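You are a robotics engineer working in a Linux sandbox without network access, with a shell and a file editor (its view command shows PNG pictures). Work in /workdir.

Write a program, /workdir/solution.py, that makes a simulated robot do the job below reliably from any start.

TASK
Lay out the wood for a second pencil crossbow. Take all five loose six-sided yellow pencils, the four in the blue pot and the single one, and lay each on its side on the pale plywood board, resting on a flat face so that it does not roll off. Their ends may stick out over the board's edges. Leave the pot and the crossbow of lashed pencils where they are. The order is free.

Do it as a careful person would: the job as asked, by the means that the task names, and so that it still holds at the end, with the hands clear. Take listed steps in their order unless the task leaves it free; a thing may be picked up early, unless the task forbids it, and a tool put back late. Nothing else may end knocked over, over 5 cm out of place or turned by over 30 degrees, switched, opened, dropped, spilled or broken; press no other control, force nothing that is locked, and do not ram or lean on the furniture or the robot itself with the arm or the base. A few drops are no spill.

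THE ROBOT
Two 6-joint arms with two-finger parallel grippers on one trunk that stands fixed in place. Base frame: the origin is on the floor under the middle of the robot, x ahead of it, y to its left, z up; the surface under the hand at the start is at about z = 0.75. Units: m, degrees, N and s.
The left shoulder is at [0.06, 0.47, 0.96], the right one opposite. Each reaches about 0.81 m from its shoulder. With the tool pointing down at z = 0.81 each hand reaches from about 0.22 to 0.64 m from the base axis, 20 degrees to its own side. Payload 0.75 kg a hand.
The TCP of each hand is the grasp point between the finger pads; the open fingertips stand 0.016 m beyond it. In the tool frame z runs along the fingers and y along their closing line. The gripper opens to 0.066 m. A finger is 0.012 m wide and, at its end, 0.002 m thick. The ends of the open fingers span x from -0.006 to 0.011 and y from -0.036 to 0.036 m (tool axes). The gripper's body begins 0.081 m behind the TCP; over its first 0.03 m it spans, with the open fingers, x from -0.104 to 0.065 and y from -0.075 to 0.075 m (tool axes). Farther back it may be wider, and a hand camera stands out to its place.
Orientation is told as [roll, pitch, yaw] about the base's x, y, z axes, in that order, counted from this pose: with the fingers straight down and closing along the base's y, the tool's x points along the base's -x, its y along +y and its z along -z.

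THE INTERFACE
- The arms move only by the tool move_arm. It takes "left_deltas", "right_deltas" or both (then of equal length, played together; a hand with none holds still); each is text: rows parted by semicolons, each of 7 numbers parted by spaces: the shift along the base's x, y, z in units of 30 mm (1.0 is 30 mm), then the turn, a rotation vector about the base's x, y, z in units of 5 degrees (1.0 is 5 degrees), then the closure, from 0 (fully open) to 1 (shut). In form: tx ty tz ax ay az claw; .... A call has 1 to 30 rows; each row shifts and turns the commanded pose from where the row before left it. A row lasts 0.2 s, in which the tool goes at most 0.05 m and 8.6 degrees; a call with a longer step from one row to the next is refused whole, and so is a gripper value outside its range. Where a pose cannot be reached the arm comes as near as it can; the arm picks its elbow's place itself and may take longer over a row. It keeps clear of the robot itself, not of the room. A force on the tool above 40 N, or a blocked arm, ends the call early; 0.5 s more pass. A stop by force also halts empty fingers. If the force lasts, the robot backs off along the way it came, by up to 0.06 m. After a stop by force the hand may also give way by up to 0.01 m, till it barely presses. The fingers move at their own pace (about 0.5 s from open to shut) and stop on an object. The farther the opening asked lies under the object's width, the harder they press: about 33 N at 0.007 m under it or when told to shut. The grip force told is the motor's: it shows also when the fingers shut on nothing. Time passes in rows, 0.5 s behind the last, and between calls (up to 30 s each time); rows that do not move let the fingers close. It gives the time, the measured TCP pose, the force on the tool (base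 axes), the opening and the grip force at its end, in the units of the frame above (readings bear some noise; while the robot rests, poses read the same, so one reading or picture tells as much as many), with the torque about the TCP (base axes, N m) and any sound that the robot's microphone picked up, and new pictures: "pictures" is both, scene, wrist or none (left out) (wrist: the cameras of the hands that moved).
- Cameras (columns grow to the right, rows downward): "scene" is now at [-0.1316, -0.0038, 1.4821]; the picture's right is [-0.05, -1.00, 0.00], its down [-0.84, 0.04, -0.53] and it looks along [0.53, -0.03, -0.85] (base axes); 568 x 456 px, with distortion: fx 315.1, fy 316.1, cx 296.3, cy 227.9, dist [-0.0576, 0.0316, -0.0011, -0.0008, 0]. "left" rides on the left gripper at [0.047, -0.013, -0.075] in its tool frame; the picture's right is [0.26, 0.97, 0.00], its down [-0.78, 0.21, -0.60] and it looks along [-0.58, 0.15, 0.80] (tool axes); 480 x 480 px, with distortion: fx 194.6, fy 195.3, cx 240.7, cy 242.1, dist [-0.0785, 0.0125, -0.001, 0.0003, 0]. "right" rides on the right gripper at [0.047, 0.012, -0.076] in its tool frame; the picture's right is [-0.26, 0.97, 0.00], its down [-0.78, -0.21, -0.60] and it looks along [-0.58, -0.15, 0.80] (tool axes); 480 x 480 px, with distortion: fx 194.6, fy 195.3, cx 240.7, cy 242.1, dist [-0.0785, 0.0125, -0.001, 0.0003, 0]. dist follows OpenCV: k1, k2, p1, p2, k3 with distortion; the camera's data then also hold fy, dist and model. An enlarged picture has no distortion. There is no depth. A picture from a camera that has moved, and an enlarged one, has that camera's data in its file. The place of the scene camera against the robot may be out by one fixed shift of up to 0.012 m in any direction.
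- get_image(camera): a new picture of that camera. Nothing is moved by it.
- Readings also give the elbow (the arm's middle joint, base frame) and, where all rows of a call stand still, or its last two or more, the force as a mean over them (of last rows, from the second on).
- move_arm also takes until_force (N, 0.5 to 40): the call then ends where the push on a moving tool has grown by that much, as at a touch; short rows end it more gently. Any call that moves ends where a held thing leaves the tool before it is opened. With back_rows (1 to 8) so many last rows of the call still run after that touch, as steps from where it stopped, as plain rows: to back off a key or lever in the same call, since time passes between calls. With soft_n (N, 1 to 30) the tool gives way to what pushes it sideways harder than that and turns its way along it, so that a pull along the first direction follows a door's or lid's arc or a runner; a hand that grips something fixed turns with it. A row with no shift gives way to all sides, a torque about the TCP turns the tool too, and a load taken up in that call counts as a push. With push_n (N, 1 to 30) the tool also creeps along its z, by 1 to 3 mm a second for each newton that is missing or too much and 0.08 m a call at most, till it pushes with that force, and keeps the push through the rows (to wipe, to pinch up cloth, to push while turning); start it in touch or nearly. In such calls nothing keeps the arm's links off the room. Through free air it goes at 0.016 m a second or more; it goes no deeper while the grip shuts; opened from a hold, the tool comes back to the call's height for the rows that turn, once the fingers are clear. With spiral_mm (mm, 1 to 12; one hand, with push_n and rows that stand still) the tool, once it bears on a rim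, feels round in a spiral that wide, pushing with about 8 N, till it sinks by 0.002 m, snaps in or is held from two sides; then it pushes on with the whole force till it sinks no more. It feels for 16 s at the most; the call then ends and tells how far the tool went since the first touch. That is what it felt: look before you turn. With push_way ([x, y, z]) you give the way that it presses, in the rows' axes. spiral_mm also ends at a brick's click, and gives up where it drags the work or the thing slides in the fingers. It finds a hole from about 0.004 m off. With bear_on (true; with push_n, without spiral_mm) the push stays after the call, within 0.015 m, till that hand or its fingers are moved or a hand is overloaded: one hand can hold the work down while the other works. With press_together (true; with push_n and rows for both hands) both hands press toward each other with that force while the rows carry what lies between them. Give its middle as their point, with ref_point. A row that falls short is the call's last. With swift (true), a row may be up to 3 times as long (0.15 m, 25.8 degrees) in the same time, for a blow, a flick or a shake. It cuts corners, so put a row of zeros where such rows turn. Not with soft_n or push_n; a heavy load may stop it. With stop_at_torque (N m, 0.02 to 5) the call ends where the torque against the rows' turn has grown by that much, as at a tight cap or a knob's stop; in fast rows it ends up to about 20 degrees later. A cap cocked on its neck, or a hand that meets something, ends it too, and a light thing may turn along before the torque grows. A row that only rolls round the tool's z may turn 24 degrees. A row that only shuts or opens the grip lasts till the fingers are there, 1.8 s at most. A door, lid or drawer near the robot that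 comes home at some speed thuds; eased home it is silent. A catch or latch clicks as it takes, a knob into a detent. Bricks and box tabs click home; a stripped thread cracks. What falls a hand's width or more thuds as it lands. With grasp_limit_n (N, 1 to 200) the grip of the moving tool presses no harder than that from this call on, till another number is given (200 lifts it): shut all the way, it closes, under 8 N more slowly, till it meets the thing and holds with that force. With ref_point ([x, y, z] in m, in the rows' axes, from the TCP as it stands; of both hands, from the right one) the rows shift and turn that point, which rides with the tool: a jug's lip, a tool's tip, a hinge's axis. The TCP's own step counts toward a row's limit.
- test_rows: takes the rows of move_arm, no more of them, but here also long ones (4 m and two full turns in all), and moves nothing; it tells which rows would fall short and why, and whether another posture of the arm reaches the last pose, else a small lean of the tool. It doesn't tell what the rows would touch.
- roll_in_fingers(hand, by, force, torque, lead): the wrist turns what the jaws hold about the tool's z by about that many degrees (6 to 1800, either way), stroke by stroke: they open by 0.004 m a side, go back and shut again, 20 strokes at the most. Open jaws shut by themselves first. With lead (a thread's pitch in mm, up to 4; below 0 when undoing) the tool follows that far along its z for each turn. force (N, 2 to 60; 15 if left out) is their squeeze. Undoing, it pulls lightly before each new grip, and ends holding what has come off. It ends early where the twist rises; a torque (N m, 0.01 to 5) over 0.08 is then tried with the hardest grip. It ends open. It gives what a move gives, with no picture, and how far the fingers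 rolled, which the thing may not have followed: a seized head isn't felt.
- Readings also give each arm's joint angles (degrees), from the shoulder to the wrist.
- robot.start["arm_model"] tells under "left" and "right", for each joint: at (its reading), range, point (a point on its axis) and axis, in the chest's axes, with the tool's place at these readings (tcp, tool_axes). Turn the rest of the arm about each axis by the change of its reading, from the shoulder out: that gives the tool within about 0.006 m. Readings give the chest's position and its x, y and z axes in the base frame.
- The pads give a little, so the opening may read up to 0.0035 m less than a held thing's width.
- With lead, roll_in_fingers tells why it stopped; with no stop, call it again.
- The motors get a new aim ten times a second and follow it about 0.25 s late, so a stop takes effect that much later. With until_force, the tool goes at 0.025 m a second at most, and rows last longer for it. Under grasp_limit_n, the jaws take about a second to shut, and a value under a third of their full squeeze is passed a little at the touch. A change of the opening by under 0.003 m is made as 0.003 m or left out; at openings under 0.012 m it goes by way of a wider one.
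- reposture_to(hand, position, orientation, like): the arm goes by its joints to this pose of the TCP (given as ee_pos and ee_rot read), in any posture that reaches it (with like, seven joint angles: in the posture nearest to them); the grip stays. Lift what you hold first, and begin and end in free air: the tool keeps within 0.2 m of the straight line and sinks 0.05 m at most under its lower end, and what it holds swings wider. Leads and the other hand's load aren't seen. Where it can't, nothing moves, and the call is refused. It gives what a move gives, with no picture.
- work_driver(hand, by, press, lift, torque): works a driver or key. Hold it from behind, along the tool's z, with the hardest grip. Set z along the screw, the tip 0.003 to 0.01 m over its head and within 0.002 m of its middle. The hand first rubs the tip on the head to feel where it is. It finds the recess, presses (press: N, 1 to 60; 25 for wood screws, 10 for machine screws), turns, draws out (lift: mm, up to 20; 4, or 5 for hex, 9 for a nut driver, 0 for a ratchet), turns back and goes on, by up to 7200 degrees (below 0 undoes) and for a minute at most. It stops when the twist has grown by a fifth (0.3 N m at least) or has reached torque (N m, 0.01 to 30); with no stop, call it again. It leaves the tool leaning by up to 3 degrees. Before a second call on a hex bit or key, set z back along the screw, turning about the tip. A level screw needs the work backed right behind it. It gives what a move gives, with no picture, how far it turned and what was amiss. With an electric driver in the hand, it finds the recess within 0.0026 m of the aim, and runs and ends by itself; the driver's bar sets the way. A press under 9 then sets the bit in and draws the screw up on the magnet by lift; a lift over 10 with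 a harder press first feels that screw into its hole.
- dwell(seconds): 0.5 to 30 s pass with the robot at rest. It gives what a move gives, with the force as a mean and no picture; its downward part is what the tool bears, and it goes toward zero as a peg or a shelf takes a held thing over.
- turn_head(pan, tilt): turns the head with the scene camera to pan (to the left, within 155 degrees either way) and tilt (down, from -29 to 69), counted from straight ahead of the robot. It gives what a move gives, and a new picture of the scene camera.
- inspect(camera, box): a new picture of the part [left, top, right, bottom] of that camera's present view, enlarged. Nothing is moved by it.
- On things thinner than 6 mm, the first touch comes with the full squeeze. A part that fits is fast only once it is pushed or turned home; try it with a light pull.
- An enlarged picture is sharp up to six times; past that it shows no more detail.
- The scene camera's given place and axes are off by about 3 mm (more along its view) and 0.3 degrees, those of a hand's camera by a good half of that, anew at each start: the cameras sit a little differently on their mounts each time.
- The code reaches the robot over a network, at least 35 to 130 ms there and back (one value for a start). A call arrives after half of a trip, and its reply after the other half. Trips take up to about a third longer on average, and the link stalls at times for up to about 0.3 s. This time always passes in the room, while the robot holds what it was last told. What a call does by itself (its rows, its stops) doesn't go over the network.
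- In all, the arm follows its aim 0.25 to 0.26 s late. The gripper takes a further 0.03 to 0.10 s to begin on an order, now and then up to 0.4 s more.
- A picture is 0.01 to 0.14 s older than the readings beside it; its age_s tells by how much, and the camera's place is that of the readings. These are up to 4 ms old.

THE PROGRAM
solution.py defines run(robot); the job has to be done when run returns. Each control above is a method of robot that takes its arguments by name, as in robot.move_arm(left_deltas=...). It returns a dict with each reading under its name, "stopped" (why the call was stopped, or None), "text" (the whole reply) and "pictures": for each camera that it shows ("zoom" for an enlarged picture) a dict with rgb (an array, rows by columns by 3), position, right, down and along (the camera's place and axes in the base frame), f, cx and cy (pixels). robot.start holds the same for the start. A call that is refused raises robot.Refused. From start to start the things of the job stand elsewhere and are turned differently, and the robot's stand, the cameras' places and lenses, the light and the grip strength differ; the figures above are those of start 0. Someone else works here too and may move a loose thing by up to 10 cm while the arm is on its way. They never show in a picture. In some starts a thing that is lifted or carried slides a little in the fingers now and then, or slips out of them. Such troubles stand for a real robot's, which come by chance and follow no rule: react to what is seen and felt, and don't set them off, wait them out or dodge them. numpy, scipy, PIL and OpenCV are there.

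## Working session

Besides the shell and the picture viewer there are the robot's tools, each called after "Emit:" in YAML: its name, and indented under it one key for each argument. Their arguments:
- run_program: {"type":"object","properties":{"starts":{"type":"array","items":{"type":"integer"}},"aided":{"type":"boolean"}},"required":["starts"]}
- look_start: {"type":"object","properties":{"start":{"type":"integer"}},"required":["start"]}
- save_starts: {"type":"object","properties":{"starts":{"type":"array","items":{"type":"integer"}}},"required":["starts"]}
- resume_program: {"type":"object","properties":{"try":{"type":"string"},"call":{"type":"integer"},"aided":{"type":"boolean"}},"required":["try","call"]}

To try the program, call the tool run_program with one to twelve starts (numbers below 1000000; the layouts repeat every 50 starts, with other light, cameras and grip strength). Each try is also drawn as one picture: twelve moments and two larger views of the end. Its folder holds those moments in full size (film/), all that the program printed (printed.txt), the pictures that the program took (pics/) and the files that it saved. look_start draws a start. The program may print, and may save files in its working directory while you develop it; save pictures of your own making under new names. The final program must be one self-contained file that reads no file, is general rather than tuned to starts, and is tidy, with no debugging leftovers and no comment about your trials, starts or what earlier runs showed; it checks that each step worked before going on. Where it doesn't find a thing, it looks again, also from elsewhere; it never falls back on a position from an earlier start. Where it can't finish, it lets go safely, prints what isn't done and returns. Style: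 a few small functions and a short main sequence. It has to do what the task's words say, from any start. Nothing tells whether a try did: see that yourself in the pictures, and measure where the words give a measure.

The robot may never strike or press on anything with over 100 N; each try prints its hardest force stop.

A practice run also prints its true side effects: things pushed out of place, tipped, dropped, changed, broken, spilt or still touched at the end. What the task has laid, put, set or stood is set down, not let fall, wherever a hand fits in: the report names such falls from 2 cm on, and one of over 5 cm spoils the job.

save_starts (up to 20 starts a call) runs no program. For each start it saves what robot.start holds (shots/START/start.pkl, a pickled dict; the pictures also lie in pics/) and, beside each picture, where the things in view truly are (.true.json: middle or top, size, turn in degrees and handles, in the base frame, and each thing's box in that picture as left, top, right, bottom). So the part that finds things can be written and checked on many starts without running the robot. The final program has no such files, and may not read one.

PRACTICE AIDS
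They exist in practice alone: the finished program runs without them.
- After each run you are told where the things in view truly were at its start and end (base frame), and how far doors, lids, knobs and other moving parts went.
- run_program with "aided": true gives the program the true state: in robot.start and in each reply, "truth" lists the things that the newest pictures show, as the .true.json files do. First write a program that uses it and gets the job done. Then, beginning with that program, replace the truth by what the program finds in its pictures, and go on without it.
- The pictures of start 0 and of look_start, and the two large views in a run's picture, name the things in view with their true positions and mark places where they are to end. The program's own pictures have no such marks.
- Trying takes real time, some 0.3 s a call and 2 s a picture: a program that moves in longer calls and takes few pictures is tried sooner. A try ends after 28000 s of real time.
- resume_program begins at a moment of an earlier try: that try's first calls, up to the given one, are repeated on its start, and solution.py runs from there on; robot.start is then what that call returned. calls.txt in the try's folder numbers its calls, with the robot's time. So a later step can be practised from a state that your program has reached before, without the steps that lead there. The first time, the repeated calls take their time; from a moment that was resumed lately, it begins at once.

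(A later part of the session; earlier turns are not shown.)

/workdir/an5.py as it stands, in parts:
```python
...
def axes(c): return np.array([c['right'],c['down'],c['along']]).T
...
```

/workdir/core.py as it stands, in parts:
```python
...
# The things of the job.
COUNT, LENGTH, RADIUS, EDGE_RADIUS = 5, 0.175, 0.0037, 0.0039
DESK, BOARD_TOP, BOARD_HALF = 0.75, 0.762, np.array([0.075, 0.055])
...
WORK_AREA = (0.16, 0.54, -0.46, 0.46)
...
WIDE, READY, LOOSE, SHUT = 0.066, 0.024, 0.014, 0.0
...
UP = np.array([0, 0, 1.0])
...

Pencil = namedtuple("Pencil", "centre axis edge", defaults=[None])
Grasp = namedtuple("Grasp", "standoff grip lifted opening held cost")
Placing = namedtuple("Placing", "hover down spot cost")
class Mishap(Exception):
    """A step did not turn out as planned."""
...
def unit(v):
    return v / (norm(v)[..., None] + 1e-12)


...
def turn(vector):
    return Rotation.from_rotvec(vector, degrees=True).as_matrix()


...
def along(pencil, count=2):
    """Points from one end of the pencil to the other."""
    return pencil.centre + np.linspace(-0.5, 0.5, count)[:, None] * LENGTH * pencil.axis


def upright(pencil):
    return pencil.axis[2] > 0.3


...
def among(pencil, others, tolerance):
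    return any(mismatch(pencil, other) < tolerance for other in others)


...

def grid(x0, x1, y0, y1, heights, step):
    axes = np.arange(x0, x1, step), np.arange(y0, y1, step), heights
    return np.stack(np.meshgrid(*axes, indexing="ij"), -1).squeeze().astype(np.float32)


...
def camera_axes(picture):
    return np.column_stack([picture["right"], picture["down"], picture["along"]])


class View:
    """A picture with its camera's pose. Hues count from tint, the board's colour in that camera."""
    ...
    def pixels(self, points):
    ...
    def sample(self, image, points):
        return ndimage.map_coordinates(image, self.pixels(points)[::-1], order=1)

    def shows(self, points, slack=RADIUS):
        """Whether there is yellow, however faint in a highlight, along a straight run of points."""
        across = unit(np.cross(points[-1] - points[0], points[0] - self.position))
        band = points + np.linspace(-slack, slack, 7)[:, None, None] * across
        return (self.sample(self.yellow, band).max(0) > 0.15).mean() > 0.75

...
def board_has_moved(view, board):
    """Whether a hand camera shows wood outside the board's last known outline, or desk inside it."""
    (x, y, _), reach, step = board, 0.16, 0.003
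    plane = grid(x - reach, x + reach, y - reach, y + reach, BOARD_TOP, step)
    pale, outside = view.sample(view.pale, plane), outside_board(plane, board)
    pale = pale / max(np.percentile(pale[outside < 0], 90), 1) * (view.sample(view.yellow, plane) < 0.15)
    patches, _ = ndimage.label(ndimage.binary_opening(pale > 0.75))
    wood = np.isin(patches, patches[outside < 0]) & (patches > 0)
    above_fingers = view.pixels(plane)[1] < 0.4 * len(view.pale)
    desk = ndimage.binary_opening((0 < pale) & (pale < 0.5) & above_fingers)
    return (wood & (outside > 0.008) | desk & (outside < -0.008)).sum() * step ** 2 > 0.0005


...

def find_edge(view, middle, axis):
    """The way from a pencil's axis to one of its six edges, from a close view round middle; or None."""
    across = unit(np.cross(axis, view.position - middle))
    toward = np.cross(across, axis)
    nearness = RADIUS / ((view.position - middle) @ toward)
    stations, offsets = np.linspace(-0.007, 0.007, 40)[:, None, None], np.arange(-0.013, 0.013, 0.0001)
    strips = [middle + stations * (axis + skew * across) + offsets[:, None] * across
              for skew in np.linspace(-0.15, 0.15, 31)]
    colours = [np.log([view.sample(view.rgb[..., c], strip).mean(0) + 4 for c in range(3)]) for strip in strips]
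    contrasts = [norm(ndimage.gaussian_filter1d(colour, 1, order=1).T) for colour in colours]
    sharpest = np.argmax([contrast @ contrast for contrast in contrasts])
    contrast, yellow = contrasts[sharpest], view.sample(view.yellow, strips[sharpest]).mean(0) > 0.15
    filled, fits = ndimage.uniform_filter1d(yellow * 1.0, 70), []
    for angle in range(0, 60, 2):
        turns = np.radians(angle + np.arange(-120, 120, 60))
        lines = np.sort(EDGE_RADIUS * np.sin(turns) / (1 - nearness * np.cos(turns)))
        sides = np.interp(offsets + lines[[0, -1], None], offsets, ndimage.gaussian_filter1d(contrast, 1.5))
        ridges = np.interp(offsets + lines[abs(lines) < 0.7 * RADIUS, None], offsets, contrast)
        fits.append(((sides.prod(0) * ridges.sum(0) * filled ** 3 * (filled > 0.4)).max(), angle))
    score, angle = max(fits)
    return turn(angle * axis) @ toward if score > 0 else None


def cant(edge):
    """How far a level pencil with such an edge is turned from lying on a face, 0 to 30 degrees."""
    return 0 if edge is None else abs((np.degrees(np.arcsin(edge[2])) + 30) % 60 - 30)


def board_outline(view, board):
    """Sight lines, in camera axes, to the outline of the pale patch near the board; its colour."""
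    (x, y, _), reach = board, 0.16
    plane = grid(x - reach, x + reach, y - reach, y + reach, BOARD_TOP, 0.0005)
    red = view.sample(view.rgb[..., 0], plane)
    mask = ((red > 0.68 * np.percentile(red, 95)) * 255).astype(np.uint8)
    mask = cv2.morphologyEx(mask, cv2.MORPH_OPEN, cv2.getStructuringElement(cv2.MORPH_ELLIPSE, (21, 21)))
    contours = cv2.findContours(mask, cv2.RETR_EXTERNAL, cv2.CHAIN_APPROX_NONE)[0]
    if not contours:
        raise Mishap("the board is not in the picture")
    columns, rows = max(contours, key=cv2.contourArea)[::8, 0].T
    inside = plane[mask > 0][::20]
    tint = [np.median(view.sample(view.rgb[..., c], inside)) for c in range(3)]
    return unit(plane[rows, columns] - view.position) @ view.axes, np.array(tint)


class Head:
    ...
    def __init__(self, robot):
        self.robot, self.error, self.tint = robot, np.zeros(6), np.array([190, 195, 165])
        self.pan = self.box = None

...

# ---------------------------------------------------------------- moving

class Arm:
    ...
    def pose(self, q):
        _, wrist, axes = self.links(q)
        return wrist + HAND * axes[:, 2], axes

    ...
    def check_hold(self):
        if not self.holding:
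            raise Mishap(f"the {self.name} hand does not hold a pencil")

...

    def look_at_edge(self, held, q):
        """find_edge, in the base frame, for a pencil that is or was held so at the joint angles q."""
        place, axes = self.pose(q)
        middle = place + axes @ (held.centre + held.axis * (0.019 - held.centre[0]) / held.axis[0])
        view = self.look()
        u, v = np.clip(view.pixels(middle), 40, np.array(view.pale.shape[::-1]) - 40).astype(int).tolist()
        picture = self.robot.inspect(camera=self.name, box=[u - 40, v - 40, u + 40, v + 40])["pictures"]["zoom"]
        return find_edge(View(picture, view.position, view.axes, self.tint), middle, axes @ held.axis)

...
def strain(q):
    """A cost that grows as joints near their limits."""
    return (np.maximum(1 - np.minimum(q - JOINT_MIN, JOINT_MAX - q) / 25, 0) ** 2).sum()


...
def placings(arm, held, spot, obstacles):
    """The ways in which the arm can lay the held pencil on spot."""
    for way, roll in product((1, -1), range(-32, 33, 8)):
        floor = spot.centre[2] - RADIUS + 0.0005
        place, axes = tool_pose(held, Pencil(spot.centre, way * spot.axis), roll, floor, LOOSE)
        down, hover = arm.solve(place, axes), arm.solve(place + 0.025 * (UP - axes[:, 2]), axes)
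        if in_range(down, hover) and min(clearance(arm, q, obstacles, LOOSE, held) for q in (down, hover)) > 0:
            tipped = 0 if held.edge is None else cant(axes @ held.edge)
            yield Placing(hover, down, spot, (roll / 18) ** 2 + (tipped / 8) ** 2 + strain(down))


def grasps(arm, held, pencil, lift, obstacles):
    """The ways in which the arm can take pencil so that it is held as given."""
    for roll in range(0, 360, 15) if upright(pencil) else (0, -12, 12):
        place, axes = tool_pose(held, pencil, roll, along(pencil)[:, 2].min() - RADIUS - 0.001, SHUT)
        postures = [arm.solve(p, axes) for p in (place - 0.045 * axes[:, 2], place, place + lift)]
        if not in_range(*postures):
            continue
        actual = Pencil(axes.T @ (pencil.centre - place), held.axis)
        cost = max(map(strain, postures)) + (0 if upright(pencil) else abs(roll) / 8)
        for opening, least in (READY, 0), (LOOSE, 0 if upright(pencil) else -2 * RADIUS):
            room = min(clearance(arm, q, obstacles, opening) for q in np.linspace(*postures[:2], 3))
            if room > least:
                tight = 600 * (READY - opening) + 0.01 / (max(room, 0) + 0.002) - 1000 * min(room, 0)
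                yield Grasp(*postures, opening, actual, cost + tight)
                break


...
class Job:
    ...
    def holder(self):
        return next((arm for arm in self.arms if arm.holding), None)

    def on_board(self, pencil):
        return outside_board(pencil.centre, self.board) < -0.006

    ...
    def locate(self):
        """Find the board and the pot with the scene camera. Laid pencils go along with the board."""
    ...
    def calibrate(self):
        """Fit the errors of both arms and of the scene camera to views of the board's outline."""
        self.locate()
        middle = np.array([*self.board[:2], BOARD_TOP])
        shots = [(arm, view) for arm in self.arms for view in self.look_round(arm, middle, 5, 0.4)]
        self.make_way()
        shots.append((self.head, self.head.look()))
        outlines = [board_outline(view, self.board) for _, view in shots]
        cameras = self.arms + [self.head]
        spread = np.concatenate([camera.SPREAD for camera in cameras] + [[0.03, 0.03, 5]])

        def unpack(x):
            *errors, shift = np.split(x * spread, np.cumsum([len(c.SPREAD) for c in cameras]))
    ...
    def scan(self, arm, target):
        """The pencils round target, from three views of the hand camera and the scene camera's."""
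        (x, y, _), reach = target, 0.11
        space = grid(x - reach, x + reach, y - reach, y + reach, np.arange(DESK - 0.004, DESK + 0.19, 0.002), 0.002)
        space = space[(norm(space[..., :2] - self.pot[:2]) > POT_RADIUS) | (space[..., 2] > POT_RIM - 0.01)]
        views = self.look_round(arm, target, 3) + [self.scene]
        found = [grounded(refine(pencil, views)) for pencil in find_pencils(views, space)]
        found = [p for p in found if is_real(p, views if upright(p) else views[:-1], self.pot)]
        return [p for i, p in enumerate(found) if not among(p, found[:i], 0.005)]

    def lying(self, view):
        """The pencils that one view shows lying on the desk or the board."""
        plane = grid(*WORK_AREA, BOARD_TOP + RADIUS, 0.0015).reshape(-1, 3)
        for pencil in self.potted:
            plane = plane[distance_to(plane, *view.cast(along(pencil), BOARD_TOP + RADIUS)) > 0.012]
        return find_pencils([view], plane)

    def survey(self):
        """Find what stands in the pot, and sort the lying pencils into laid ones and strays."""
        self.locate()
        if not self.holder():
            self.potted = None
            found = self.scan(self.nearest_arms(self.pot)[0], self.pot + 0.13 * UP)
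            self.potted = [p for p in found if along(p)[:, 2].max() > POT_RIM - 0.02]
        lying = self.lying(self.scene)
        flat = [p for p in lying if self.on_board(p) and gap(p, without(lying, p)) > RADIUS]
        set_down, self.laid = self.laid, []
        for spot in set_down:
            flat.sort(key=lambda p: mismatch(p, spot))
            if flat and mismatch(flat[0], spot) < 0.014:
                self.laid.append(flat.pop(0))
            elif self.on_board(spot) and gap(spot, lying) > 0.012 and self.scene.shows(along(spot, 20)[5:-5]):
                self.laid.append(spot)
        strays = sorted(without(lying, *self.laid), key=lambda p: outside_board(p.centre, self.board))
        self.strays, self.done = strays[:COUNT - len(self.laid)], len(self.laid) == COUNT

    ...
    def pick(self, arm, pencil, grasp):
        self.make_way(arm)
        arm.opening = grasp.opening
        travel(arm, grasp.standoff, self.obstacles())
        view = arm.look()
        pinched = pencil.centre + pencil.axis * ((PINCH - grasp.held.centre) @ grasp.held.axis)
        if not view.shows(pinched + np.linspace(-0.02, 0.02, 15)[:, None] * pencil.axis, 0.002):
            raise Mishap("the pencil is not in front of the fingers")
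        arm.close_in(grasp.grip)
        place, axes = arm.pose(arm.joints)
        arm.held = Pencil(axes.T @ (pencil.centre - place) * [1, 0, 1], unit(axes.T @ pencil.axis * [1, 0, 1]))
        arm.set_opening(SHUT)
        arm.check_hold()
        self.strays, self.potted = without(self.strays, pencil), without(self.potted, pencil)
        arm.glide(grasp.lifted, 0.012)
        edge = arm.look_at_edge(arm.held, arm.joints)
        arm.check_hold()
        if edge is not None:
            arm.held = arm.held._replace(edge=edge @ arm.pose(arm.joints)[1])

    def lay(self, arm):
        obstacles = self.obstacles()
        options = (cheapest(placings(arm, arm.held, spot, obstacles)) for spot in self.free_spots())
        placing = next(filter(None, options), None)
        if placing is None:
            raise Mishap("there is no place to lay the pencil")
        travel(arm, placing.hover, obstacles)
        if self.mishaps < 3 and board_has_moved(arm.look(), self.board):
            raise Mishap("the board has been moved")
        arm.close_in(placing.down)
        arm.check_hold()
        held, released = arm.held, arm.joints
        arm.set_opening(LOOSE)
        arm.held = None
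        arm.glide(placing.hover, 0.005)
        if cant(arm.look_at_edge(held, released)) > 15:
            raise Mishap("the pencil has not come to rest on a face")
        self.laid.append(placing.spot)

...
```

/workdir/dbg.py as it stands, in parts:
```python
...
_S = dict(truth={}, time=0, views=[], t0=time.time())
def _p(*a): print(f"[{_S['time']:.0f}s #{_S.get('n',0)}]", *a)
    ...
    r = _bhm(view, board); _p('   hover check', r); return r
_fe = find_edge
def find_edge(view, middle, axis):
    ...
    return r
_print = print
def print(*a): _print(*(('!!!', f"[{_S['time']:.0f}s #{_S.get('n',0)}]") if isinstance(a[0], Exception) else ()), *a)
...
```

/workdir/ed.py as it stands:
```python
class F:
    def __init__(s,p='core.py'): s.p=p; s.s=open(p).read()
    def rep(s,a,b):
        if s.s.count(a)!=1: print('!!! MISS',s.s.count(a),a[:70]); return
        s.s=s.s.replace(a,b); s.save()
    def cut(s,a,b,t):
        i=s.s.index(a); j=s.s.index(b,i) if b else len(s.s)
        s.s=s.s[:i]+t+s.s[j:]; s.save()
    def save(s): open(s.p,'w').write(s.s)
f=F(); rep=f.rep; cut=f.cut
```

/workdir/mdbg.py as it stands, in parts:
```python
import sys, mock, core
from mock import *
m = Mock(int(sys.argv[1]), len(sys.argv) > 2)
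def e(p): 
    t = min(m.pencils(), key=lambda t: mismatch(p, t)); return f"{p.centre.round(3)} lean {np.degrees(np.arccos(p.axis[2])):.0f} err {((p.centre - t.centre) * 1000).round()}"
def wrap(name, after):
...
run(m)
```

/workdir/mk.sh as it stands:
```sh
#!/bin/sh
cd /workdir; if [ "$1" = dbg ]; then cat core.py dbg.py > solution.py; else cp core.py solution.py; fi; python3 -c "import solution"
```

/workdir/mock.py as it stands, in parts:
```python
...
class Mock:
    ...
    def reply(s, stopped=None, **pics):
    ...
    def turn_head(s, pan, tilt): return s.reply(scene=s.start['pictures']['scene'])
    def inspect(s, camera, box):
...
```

```bash
cd /workdir && python3 - <<'E'
from ed import *
cut('def find_edge(view','def board_outline','''def off_edge(angle):
    """An angle round a pencil's axis, counted from the nearest of its six edges."""
    return (angle + 30) % 60 - 30


def find_twist(view, middle, axis, origin):
    """The angle from the direction origin to a pencil's nearest edge, from a close view round middle."""
    across = unit(np.cross(axis, view.position - middle))
    toward = np.cross(across, axis)
    nearness = RADIUS / ((view.position - middle) @ toward)
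    stations, offsets = np.linspace(-0.007, 0.007, 40)[:, None, None], np.arange(-0.012, 0.012, 0.0001)[:, None]
    slopes = []
    for skew in np.linspace(-0.15, 0.15, 31):
        strip = middle + stations * (axis + skew * across) + offsets * across
        red, blue = (np.median(view.sample(view.rgb[..., c], strip), axis=0) + 4 for c in (0, 2))
        slopes.append(ndimage.gaussian_filter1d(np.log([red, red / blue]), 1, order=1))
    shade, hue = max(slopes, key=lambda slope: (slope ** 2).sum())
    shade, hue = ndimage.gaussian_filter1d([abs(shade), hue], 1.2)
    first, last = max(((i, i + width) for width in range(62, 90) for i in range(len(offsets) - width)),
                      key=lambda sides: max(hue[sides[0]], 0) * -hue[sides[1]])

    def ridges(angle):
        turns = np.radians(angle + np.arange(-120, 120, 60))
        lines = np.sin(turns) / (1 - nearness * np.cos(turns))
        shares = (lines - lines.min()) / np.ptp(lines)
        return np.interp(first + (last - first) * shares[abs(shares - 0.5) < 0.38], range(len(shade)), shade).sum()

    return off_edge(max(range(0, 60, 2), key=ridges) - np.degrees(np.arctan2(origin @ across, origin @ toward)))


''')
rep('COUNT, LENGTH, RADIUS, EDGE_RADIUS = 5, 0.175, 0.0037, 0.0039','COUNT, LENGTH, RADIUS = 5, 0.175, 0.0037')
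rep('"centre axis edge", defaults=[None])','"centre axis twist", defaults=[0])')
rep('''    def look_at_edge(self, held, q):
        """find_edge, in the base frame, for a pencil that is or was held so at the joint angles q."""''','''    def see_twist(self, held, q, origin):
        """find_twist for a pencil that is or was held so at the joint angles q."""''')
rep('''return find_edge(View(picture, view.position, view.axes, self.tint), middle, axes @ held.axis)''','''return find_twist(View(picture, view.position, view.axes, self.tint), middle, axes @ held.axis, origin)''')
rep('''            tipped = 0 if held.edge is None else cant(axes @ held.edge)
            yield Placing(hover, down, spot, (roll / 18) ** 2 + (tipped / 8) ** 2 + strain(down))''','''            yield Placing(hover, down, spot, (roll / 20) ** 2 + (off_edge(held.twist + roll) / 7) ** 2 + strain(down))''')
rep('''        edge = arm.look_at_edge(arm.held, arm.joints)
        arm.check_hold()
        if edge is not None:
            arm.held = arm.held._replace(edge=edge @ arm.pose(arm.joints)[1])
''','''        twist = arm.see_twist(arm.held, arm.joints, axes[:, 1])
        arm.check_hold()
        # A pencil that is gripped askew goes on turning toward its faces.
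        arm.held = arm.held._replace(twist=30 * np.sin(np.radians(3 * twist)))
''')
rep('''if cant(arm.look_at_edge(held, released)) > 15:
            raise Mishap("the pencil has not come to rest on a face")''','''if abs(arm.see_twist(held, released, UP)) < 15:
            raise Mishap("the pencil has come to rest on an edge")''')
d=F('dbg.py')
d.cut('_fe = find_edge','_print = print','''_fe = find_twist
def find_twist(view, middle, axis, origin):
    r = _fe(view, middle, axis, origin); _S['views'].append(dict(n=_S['n'], cam='zoom', picture=view.picture, position=view.position, axes=view.axes, tint=_S['views'][-1]['tint'], middle=middle, axis=axis, origin=origin, truth=dict(_S['truth'])))
    _p('   twist', round(r), 'w', _S['last'].get('left_opening'), _S['last'].get('right_opening'))
    return r
''')
E
grep -n "edge\|cant" mock.py mdbg.py core.py | head -20
python3 - <<'E'
import sys; sys.path.insert(0,'/workdir')
import pickle,time
from core import *
Z=pickle.load(open('/tmp/z.pkl','rb')); t=time.time()
print([round(find_twist(View(v['picture'],v['position'],v['axes'],v['tint']),v['middle'],v['axis'],UP)) for v in Z if v['middle'][2]<.785],time.time()-t)
E
cat core.py > solution.py; cat >> solution.py <<'E'

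def run(robot):
    import pickle
    out=[]
    p=robot.get_image(camera='scene')['pictures']['scene']; v=View(p,p['position'],camera_axes(p),np.ones(3))
    for R in (.18,.12):
        px=np.transpose(v.pixels(np.array([.342,.104,.762])+np.array(list(product((-R,R),(-R,R),[0]))))).astype(int)
        out.append(robot.inspect(camera='scene',box=px.min(0).tolist()+px.max(0).tolist())['pictures']['zoom']); print(out[-1]['rgb'].shape,out[-1]['f'])
    pickle.dump(out,open('z.pkl','wb'))
E
```

```text
core.py:313:def off_edge(angle):
core.py:314:    """An angle round a pencil's axis, counted from the nearest of its six edges."""
core.py:319:    """The angle from the direction origin to a pencil's nearest edge, from a close view round middle."""
core.py:340:    return off_edge(max(range(0, 60, 2), key=ridges) - np.degrees(np.arctan2(origin @ across, origin @ toward)))
core.py:653:            yield Placing(hover, down, spot, (roll / 20) ** 2 + (off_edge(held.twist + roll) / 7) ** 2 + strain(down))
core.py:944:            raise Mishap("the pencil has come to rest on an edge")
[30, 28, -30, -29, 25, -28, -30, 28, 29, -29, 29, 28, 30, -29, -30, -29, 30, -29, -28, -29, -27, -30, -30, 30, 29, -30, 29, 29, 30, -29, -29, -28, -28, -27, 27, 28, -2, -24, 30, 29, -27, 28, 29, -27, -29, 29, 28, 27, -28, 28, -29, -29, -26, -28, 28, 30, -29, -28, -28] 3.205620288848877
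```

Emit:
resume_program:
  try: "011_start12"
  call: 235

```text
start 12: the program ran to its end; ended at 627 s after 3 calls; force stops 0; side effects: none; picture: runs/012_start12/film.png
truly, at the start (base frame, m): yellow pencil middle [0.278, -0.177, 0.84], turned -90.0 degrees; plywood board middle [0.341, 0.106, 0.756], turned -74.0 degrees; yellow pencil middle [0.297, -0.142, 0.84], turned -90.0 degrees; yellow pencil middle [0.261, -0.123, 0.84], turned -90.0 degrees; yellow pencil middle [0.243, -0.158, 0.84], turned -90.0 degrees; yellow pencil middle [0.29, 0.3, 0.754], turned -90.0 degrees; pencil pot middle [0.27, -0.15, 0.8], turned -90.0 degrees; rubber band middle [0.459, 0.159, 0.751]; knotted rubber band middle [0.474, -0.244, 0.751]; knotted rubber band middle [0.467, -0.305, 0.751]; rubber band middle [0.632, 0.15, 0.751]; spare plastic dart middle [0.468, 0.383, 0.756], turned -88.0 degrees; spare plastic dart middle [0.498, 0.374, 0.756], turned -90.0 degrees; spare plastic dart middle [0.483, 0.383, 0.756], turned -89.0 degrees; red dart tray middle [0.49, 0.38, 0.758], turned -90.0 degrees; lamp head middle [0.678, -0.256, 1.219], turned to 0.0 degrees (shut -50.0, open 25.0)
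truly, at the end (base frame, m): yellow pencil middle [0.364, 0.113, 0.765], turned 15.0 degrees; plywood board middle [0.345, 0.109, 0.756], turned -73.0 degrees; yellow pencil middle [0.327, 0.103, 0.766], turned -162.0 degrees; yellow pencil middle [0.334, 0.105, 0.766], turned -165.0 degrees; yellow pencil middle [0.348, 0.109, 0.765], turned 18.0 degrees; yellow pencil middle [0.38, 0.12, 0.766], turned -164.0 degrees; spare plastic dart middle [0.468, 0.383, 0.756], turned -88.0 degrees; spare plastic dart middle [0.483, 0.383, 0.756], turned -89.0 degrees; red dart tray middle [0.49, 0.38, 0.758], turned -90.0 degrees; pencil crossbow middle [0.268, -0.715, 0.76], turned -90.0 degrees; spare plastic dart middle [0.498, 0.374, 0.756], turned -90.0 degrees; spare plastic dart middle [0.512, 0.381, 0.756], turned -91.0 degrees; clothes peg lever middle [0.514, -0.578, 0.759], turned to -0.0 degrees (shut 0.0, open 19.0); knotted rubber band middle [0.467, -0.305, 0.751]; clothes peg middle [0.522, -0.575, 0.759], turned -90.0 degrees; red target paddle middle [0.609, 0.424, 0.807], turned to -0.0 degrees (shut 0.0, open 92.0)
truly, parts that move: lamp head turns from -50 (shut) to 25 (open) degrees: 0 at the start, 0 to 0 on the way, 0 at the end; red target paddle turns from 0 (shut) to 92 (open) degrees: -0 at the start, -0 to -0 on the way, -0 at the end; clothes peg lever turns from 0 (shut) to 19 (open) degrees: -0 at the start, -0 to -0 on the way, -0 at the end; blue target paddle turns from 0 (shut) to 92 (open) degrees: -0 at the start, -0 to -0 on the way, -0 at the end; clothes peg lever turns from 0 (shut) to 19 (open) degrees: -0 at the start, -0 to -0 on the way, -0 at the end; clothes peg lever turns from 0 (shut) to 19 (open) degrees: -0 at the start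, -0 to -0 on the way, -0 at the end
(453, 568, 3) 1204.6
(453, 568, 3) 1889.1
```

```bash
cd /workdir
cat > x2.py <<'E'
import pickle
from core import *
Z=pickle.load(open('runs/012_start12/z.pkl','rb')); p=Z[0]; tint=np.array([209.5,210.7,179.6])
w=View(p,p['position'],camera_axes(p),tint)
a=np.hstack([p['rgb'][110:340,130:440],np.dstack([w.yellow*255]*3).astype(np.uint8)[110:340,130:440],np.dstack([np.clip(w.warm*600,0,255)]*3).astype(np.uint8)[110:340,130:440]])
cv2.imwrite('/tmp/a.jpg',a[...,::-1])
print([(tuple(p['rgb'][y,284].tolist()),round(float(w.yellow[y,284]),1),round(float(w.warm[y,284]),2)) for y in range(206,254,2)])
E
python3 x2.py
```

```text
[((191, 184, 114), 0.8, 0.25), ((195, 190, 132), 0.4, 0.18), ((161, 155, 97), 0.8, 0.21), ((160, 150, 80), 1.0, 0.29), ((196, 187, 110), 1.0, 0.29), ((201, 195, 127), 0.6, 0.23), ((207, 202, 141), 0.4, 0.19), ((151, 142, 79), 1.0, 0.24), ((125, 119, 70), 0.9, 0.18), ((156, 157, 124), 0.0, 0.06), ((165, 168, 136), 0.0, 0.03), ((182, 184, 153), 0.0, 0.01), ((194, 195, 164), 0.0, 0.01), ((194, 195, 163), 0.0, 0.01), ((198, 199, 165), 0.0, 0.02), ((196, 196, 162), 0.0, 0.03), ((201, 203, 170), 0.0, 0.01), ((205, 206, 176), 0.0, -0.0), ((198, 200, 168), 0.0, 0.01), ((201, 202, 170), 0.0, 0.01), ((200, 202, 171), 0.0, 0.0), ((200, 202, 171), 0.0, 0.0), ((201, 203, 171), 0.0, 0.01), ((197, 197, 163), 0.0, 0.03)]
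```

View /tmp/a.jpg

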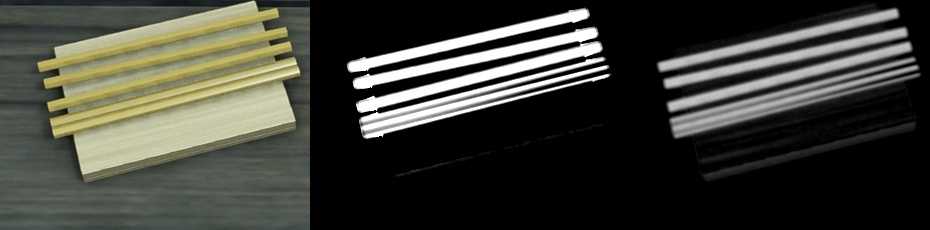

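```bash
cd /workdir && python3 - <<'E'
from ed import *
cut('        self.pan = self.box = None','# ---------------------------------------------------------------- moving','''        self.pan = self.whole = None

    def face(self, pan):
        if pan != self.pan:
            self.pan, self.whole = pan, self.robot.turn_head(pan=pan, tilt=57)["pictures"]["scene"]

    @staticmethod
    def camera(picture, error):
        return picture["position"] + error[:3], turn(error[3:]) @ camera_axes(picture)

    def view(self, picture):
        return View(picture, *self.camera(picture, self.error), self.tint)

    def look(self, area=WORK_AREA):
        """An enlarged view of an area of the desk."""
        pixels = self.view(self.whole).pixels(np.array(list(product(area[:2], area[2:], [DESK]))))
        pixels = np.clip(np.transpose(pixels), 0, self.whole["rgb"].shape[1::-1]).astype(int)
        box = pixels.min(0).tolist() + pixels.max(0).tolist()
        return self.view(self.robot.inspect(camera="scene", box=box)["pictures"]["zoom"])


''')
rep('''def grid(x0''','''def around(point, reach):
    return point[0] - reach, point[0] + reach, point[1] - reach, point[1] + reach


def grid(x0''')
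rep('''    (x, y, _), reach, step = board, 0.16, 0.003
    plane = grid(x - reach, x + reach, y - reach, y + reach, BOARD_TOP, step)''','''    step = 0.003
    plane = grid(*around(board, 0.16), BOARD_TOP, step)''')
rep('''    (x, y, _), reach = board, 0.16
    plane = grid(x - reach, x + reach, y - reach, y + reach, BOARD_TOP, 0.0005)''','''    plane = grid(*around(board, 0.16), BOARD_TOP, 0.0005)''')
rep('''        (x, y, _), reach = target, 0.11
        space = grid(x - reach, x + reach, y - reach, y + reach, np.arange''','''        space = grid(*around(target, 0.11), np.arange''')
rep('''        self.locate()
        if not self.holder():''','''        self.locate()
        close = self.head.look(around(self.board, 0.18))
        if not self.holder():''')
rep('''        lying = self.lying(self.scene)
        flat''','''        lying = [p for p in self.lying(close) if self.on_board(p)]
        lying += [p for p in self.lying(self.scene) if not among(p, lying, 0.012)]
        flat''')
rep('self.scene.shows(along(spot, 20)[5:-5])','close.shows(along(spot, 20)[5:-5])')
rep('''        for opening, least in (READY, 0), (LOOSE, 0 if upright(pencil) else -2 * RADIUS):''','''        may_nudge = not upright(pencil) and pencil.centre[2] != BOARD_TOP + RADIUS
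        for opening, least in (READY, 0), (LOOSE, -2 * RADIUS * may_nudge):''')
E
cat mock.py
```

```text
"""offline kinematic mock: python3 mock.py first last [faults]  (tests logic and reach only)"""
import os; os.environ["OMP_NUM_THREADS"] = os.environ["OPENBLAS_NUM_THREADS"] = "1"
import sys, pickle, io, contextlib, traceback, time, numpy as np, core
from core import *
np.set_printoptions(suppress=True, precision=3, linewidth=200)
class Refused(Exception): pass
class Mock:
    Refused = Refused
    def __init__(s, seed, faults):
        s.rng = r = np.random.default_rng(seed); s.faults = faults; s.t = 0; s.worst = (1, '')
        s.start = pickle.load(open(f'shots/{seed % 20}/start.pkl', 'rb'))
        s.A = {n: Arm(s, n) for n in ('left', 'right')}
        for a in s.A.values():
            a.off = r.normal(0, 1, 12) * Arm.SPREAD * .6; a.cmd = a.command; a.grip = None; a.last = a.reading
        s.pot = np.array([r.choice([.27, .32, .37]), r.choice([-.15, -.2, -.25]), DESK])
        s.P = [Pencil(s.pot + [.02, .45, RADIUS], np.array([1., 0, 0]))]
        for b in (17, 108, 197, 286):
            ax = euler('ZY', [b, 12])[:, 2]; s.P.append(Pencil(s.pot + euler('z', b)[:, 0] * .028 + [0, 0, .09], ax))
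        while True:
            s.board = np.array([r.uniform(.27, .43), r.uniform(-.08, .15), r.uniform(0, 180)])
            if s.free(s.board): break
    def free(s, b): return outside_board(s.pot, b) > .055 and all(outside_board(along(p, 20), b).min() > .015 for p in s.P if p.centre[2] < .76)
    def pencils(s):
        P = list(s.P)
        for a in s.A.values():
            if a.grip: p, R = s.true(a); P.append(Pencil(p + R @ a.grip.centre, R @ a.grip.axis))
        return P
    def true(s, a): return a.pose(a.reading + a.off[:6])
    def render(s, pic, o, R):
        h, w = pic['rgb'].shape[:2]; u, v = np.meshgrid(np.arange(w), np.arange(h))
        d = unit(np.dstack([(u - pic['cx']) / pic['f'], (v - pic['cy']) / pic['f'], np.ones((h, w))]) @ R.T).astype(np.float32)
        dz = np.minimum(d[..., 2], -1e-3); T = (DESK - o[2]) / dz; im = np.zeros((h, w, 3), np.float32) + [66, 68, 62]
        def put(t, m, c): m = m & (t < T) & (t > 0); T[m] = t[m]; im[m] = c
        t = (BOARD_TOP - o[2]) / dz; put(t, outside_board(o + d * t[..., None], s.board) < 0, [190, 195, 165])
        e = (o - s.pot)[:2]; a = (d[..., :2] ** 2).sum(-1) + 1e-9; b = d[..., :2] @ e; D = b * b - a * (e @ e - POT_RADIUS ** 2)
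        for sg in (1, -1):
            t = (-b + sg * np.sqrt(abs(D))) / a; z = o[2] + t * d[..., 2]; put(t, (D > 0) & (z > DESK) & (z < POT_RIM), [35, 62, 78])
        for p in s.pencils():
            e = o - p.centre; da = d @ p.axis; de = d @ e; t = (da * (e @ p.axis) - de) / (1 - da * da + 1e-9)
            k = np.clip(e @ p.axis + t * da, -.085, .085); t = k * da - de
            put(t, (e @ e - 2 * k * (e @ p.axis) + k * k - t * t) < RADIUS ** 2, [150, 135, 60])
        return dict(pic, rgb=im.astype(np.uint8), dist=np.zeros(5), fy=pic['f'])
    def reply(s, stopped=None, **pics):
        r = dict(stopped=stopped, pictures=pics, time=s.t)
        for n, a in s.A.items():
            p, R = a.pose(a.reading); r.update({n + '_ee_pos': p, n + '_ee_rot': Rotation.from_matrix(R @ TOOL_DOWN).as_euler('xyz', degrees=True), n + '_opening': a.width})
        return r
    def goto(s, a):
        qc = a.solve(*a.cmd); q = a.reading
        for _ in range(3):
            reach = norm((a.links(q)[1] - a.shoulder)[:2]); mid = qc + [0, 2.92 * reach, .35, 0, 0, 0]
            fr = np.array([.14, .26 + 1.75 * reach, .38, .19, .19, .2]); q = np.clip(a.reading, mid - fr, mid + fr)
        a.reading = q
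        obs = [(*along(p), RADIUS) for p in s.P if upright(p)] * bool(a.width > .03 or (a.grip and s.true(a)[0][2] > 1.04))
        obs += [(f, f + .1 * UP, .002) for f in (s.pot + euler('z', k)[:, 0] * POT_RADIUS for k in range(0, 360, 20))]
        s.worst = min(s.worst, (round(clearance(a, q + a.off[:6], obs, a.width, a.grip), 4), f'{a.name}@{s.t:.0f}'))
    def fall(s, a, wild):
        p, R = s.true(a); c, ax = p + R @ a.grip.centre, R @ a.grip.axis; a.grip = None
        if wild: c = c + s.rng.normal(0, .02, 3); ax = euler('z', s.rng.uniform(0, 360))[:, 0]
        if norm((c - s.pot)[:2]) < .06: s.P.append(Pencil(s.pot + [0, 0.01, .08], euler('x', -30)[:, 2])); return
        z = (BOARD_TOP if outside_board(c, s.board) < 0 else DESK) + RADIUS
        new = Pencil(np.array([*c[:2], z]), unit(ax * [1, 1, 0]))
        if gap(new, s.P) < .005: new = Pencil(new.centre + .007 * UP, new.axis)
        if not wild and c[2] - z > .012: print('MOCK high release', c[2] - z)
        if not wild and z < BOARD_TOP: print('MOCK relay')
        s.P.append(new)
    def move_arm(s, pictures, **k):
        (n, rows), = k.items(); a = s.A[n[:-7]]; rows = np.array([r.split() for r in rows.split(';')], float); s.t += .6
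        if norm(rows[:, :3]).max() * .03 > .05 or norm(rows[:, 3:6]).max() * 5 > 8.6 or rows[:, 6].min() < 0: raise Refused(f'MOCK row too long {norm(rows[:, :3]).max() * 30:.0f} {norm(rows[:, 3:6]).max() * 5:.1f}')
        for r in rows:
            a.cmd = a.cmd[0] + .03 * r[:3], turn(5 * r[3:6]) @ a.cmd[1]; s.goto(a); s.t += .2; p, R = s.true(a)
            if r[6] > .95 and not a.grip and a.width > .01:
                for x in s.P:
                    h = Pencil(R.T @ (x.centre - p), R.T @ x.axis); q = along(h, 200)
                    if ((abs(q[:, 0]) < .004) & (abs(q[:, 1]) < a.width / 2) & (abs(q[:, 2]) < .016)).any():
                        a.grip = Pencil(h.centre * [1, 0, 1], unit(h.axis * [1, 0, 1])); s.P = without(s.P, x); break
            if r[6] < .9 and a.grip: s.fall(a, False)
            a.width = .006 if a.grip else WIDE * (1 - r[6])
            if s.faults and a.grip and s.rng.random() < .004: s.fall(a, True); a.width = 0; return s.reply('MOCK slip')
        if s.faults and s.rng.random() < .01:
            for _ in range(50):
                b = s.board + [*s.rng.uniform(-.07, .07, 2), s.rng.uniform(-20, 20)]
                if s.free(b) and .28 < b[0] < .45:
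                    s.P = [Pencil(from_board(to_board(p.centre, s.board), b), euler('z', b[2] - s.board[2]) @ p.axis) if outside_board(p.centre, s.board) < 0 else p for p in s.P]
                    s.board = b; print('MOCK board moved', round(s.t)); break
        if pictures == 'none': return s.reply()
        return s.reply(**{a.name: s.render(s.start['pictures'][a.name], *a.camera(dict(joints=a.reading), a.off))})
    def reposture_to(s, hand, position, orientation, like):
        a = s.A[hand]; a.cmd = np.array(position), euler('xyz', orientation) @ TOOL_DOWN; s.goto(a); return s.reply()
    def turn_head(s, pan, tilt): return s.reply(scene=s.start['pictures']['scene'])
    def inspect(s, camera, box):
        if camera != 'scene': return s.reply(zoom=dict(s.start['pictures'][camera], rgb=np.zeros((480, 480, 3), np.uint8)))
        pic = dict(s.start['pictures']['scene'], f=420, cx=284, cy=228)
        return s.reply(zoom=s.render(pic, np.array(pic['position']) + .004, camera_axes(pic)))
def one(seed):
    m = Mock(seed, len(sys.argv) > 3); b0 = m.board; buf = io.StringIO(); t = time.time()
    with contextlib.redirect_stdout(buf):
        try: run(m)
        except Exception: print(traceback.format_exc()[-600:])
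    on = sum(outside_board(p.centre, m.board) < 0 and abs(p.centre[2] - BOARD_TOP - RADIUS) < .001 for p in m.P)
    return f"{seed} on={on} pot {m.pot[:2]} board {b0.round(2)} sim {m.t:.0f} cpu {time.time() - t:.0f} worst {m.worst[0]} {m.worst[1]} | " + ' | '.join(l[:400] for l in buf.getvalue().split('\n') if l and not l.startswith('All five'))
if __name__ == '__main__':
    from multiprocessing import Pool
    for r in Pool(2).imap(one, range(int(sys.argv[1]), int(sys.argv[2]))): print(r, flush=True); "Error" in r and sys.exit()
```

```bash
cd /workdir && python3 - <<'E'
from ed import *
m=F('mock.py')
m.rep("""pic = dict(s.start['pictures']['scene'], f=420, cx=284, cy=228)""","""p = s.start['pictures']['scene']; k = min(568 / (box[2] - box[0]), 456 / (box[3] - box[1]))
        pic = dict(p, f=p['f'] * k, cx=284 + k * (p['cx'] - (box[0] + box[2]) / 2), cy=228 + k * (p['cy'] - (box[1] + box[3]) / 2))""")
m.rep("b0 = m.board;","b0 = m.board; core.find_twist = lambda v, a, b, o: (0 if m.faults and m.rng.random() < .1 else 30) if o is UP else m.rng.uniform(-30, 30) * (a[2] > .9);")
m.rep("def turn_head(s, pan, tilt): return s.reply(scene=s.start['pictures']['scene'])","def turn_head(s, pan, tilt): return s.reply(scene=dict(s.start['pictures']['scene'], dist=np.zeros(5)))")
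E
python3 mock.py 0 6 | cut -c1-200; python3 mock.py 0 12 f | sed 's/the pencil has come to rest on an edge/EDGE/g; s/the [a-z]* arm stopped: //g; s/MOCK //g' | cut -c1-260; ./mk.sh dbg
```

```text
0 on=5 pot [ 0.27 -0.2 ] board [  0.33   0.15 176.55] sim 493 cpu 34 worst 0.0004 right@451 | 
1 on=5 pot [ 0.37 -0.25] board [ 0.39  0.04 49.84] sim 521 cpu 44 worst 0.0035 right@327 | 
2 on=5 pot [ 0.37 -0.15] board [  0.42   0.03 124.88] sim 551 cpu 36 worst 0.0036 right@491 | 
3 on=5 pot [ 0.27 -0.25] board [  0.36   0.03 139.19] sim 480 cpu 30 worst 0.0033 right@363 | 
4 on=5 pot [ 0.32 -0.2 ] board [  0.35   0.04 172.54] sim 598 cpu 26 worst -0.0039 right@299 | 
5 on=5 pot [ 0.32 -0.25] board [  0.41  -0.03 161.18] sim 617 cpu 29 worst 0.0034 right@469 | 
Still running in the background as job /tmp/bash_jobs.1000/e9598672aec1 (pid 3779).
```

```bash
tail -n +7 /tmp/bash_jobs.1000/e9598672aec1/stdout; cat /tmp/bash_jobs.1000/e9598672aec1/stderr | tail -5
```

```text
0 on=5 pot [ 0.27 -0.2 ] board [  0.33   0.15 176.55] sim 734 cpu 81 worst 0.0019 right@589 | slip | board moved 422 | the board has been moved | board moved 465 | board moved 467 | EDGE
1 on=5 pot [ 0.37 -0.25] board [ 0.39  0.04 49.84] sim 896 cpu 84 worst 0.0021 right@839 | board moved 131 | the views of the board do not agree | board moved 247 | the views of the board do not agree | board moved 533 | EDGE | slip
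2 on=5 pot [ 0.37 -0.15] board [  0.42   0.03 124.88] sim 1117 cpu 106 worst 0.0032 right@899 | board moved 212 | the board has been moved | board moved 223 | board moved 438 | the board has been moved | slip | relay | slip | slip
3 on=5 pot [ 0.27 -0.25] board [  0.36   0.03 139.19] sim 1135 cpu 97 worst -0.0021 left@735 | board moved 250 | the board has been moved | slip | relay | slip | slip | board moved 572 | the board has been moved | slip | board moved 731 | the board has been mo
4 on=5 pot [ 0.32 -0.2 ] board [  0.35   0.04 172.54] sim 967 cpu 92 worst -0.0039 right@297 | EDGE | board moved 325 | the pencil is no longer where it was seen | slip | board moved 502 | the pencil is no longer where it was seen | slip | slip
5 on=5 pot [ 0.32 -0.25] board [  0.41  -0.03 161.18] sim 1698 cpu 138 worst -0.0021 right@626 | board moved 23 | board moved 221 | slip | board moved 277 | slip | EDGE | slip | board moved 647 | the board has been moved | relay | board moved 917 | the pencil 
6 on=4 pot [ 0.27 -0.15] board [ 0.41 -0.05 79.14] sim 1046 cpu 62 worst 0.0034 right@481 | board moved 92 | the views of the board do not agree | board moved 459 | the board has been moved | slip | board moved 622 | the board has been moved | board moved 742 
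7 on=5 pot [ 0.32 -0.15] board [  0.35   0.03 165.09] sim 645 cpu 52 worst -0.0306 right@11 | board moved 45 | the views of the board do not agree
8 on=5 pot [ 0.37 -0.15] board [ 0.3   0.01 70.8 ] sim 584 cpu 29 worst 0.0036 right@524 | board moved 420 | the board has been moved
9 on=5 pot [ 0.27 -0.25] board [ 0.42  0.08 99.81] sim 839 cpu 80 worst 0.0033 right@444 | board moved 123 | the views of the board do not agree | slip | slip
10 on=4 pot [ 0.27 -0.2 ] board [  0.32  -0.02 109.06] sim 873 cpu 74 worst 0.0032 right@428 | EDGE | slip | board moved 412 | the board has been moved | board moved 596 | the pencil is not in front of the fingers | the pencil is no longer where it was seen | 
11 on=2 pot [ 0.37 -0.2 ] board [  0.36  -0.03 144.4 ] sim 1848 cpu 119 worst -0.0011 right@1298 | slip | relay | EDGE | relay | board moved 559 | the pencil is not in front of the fingers | relay | board moved 668 | board moved 722 | EDGE | slip | board moved
```

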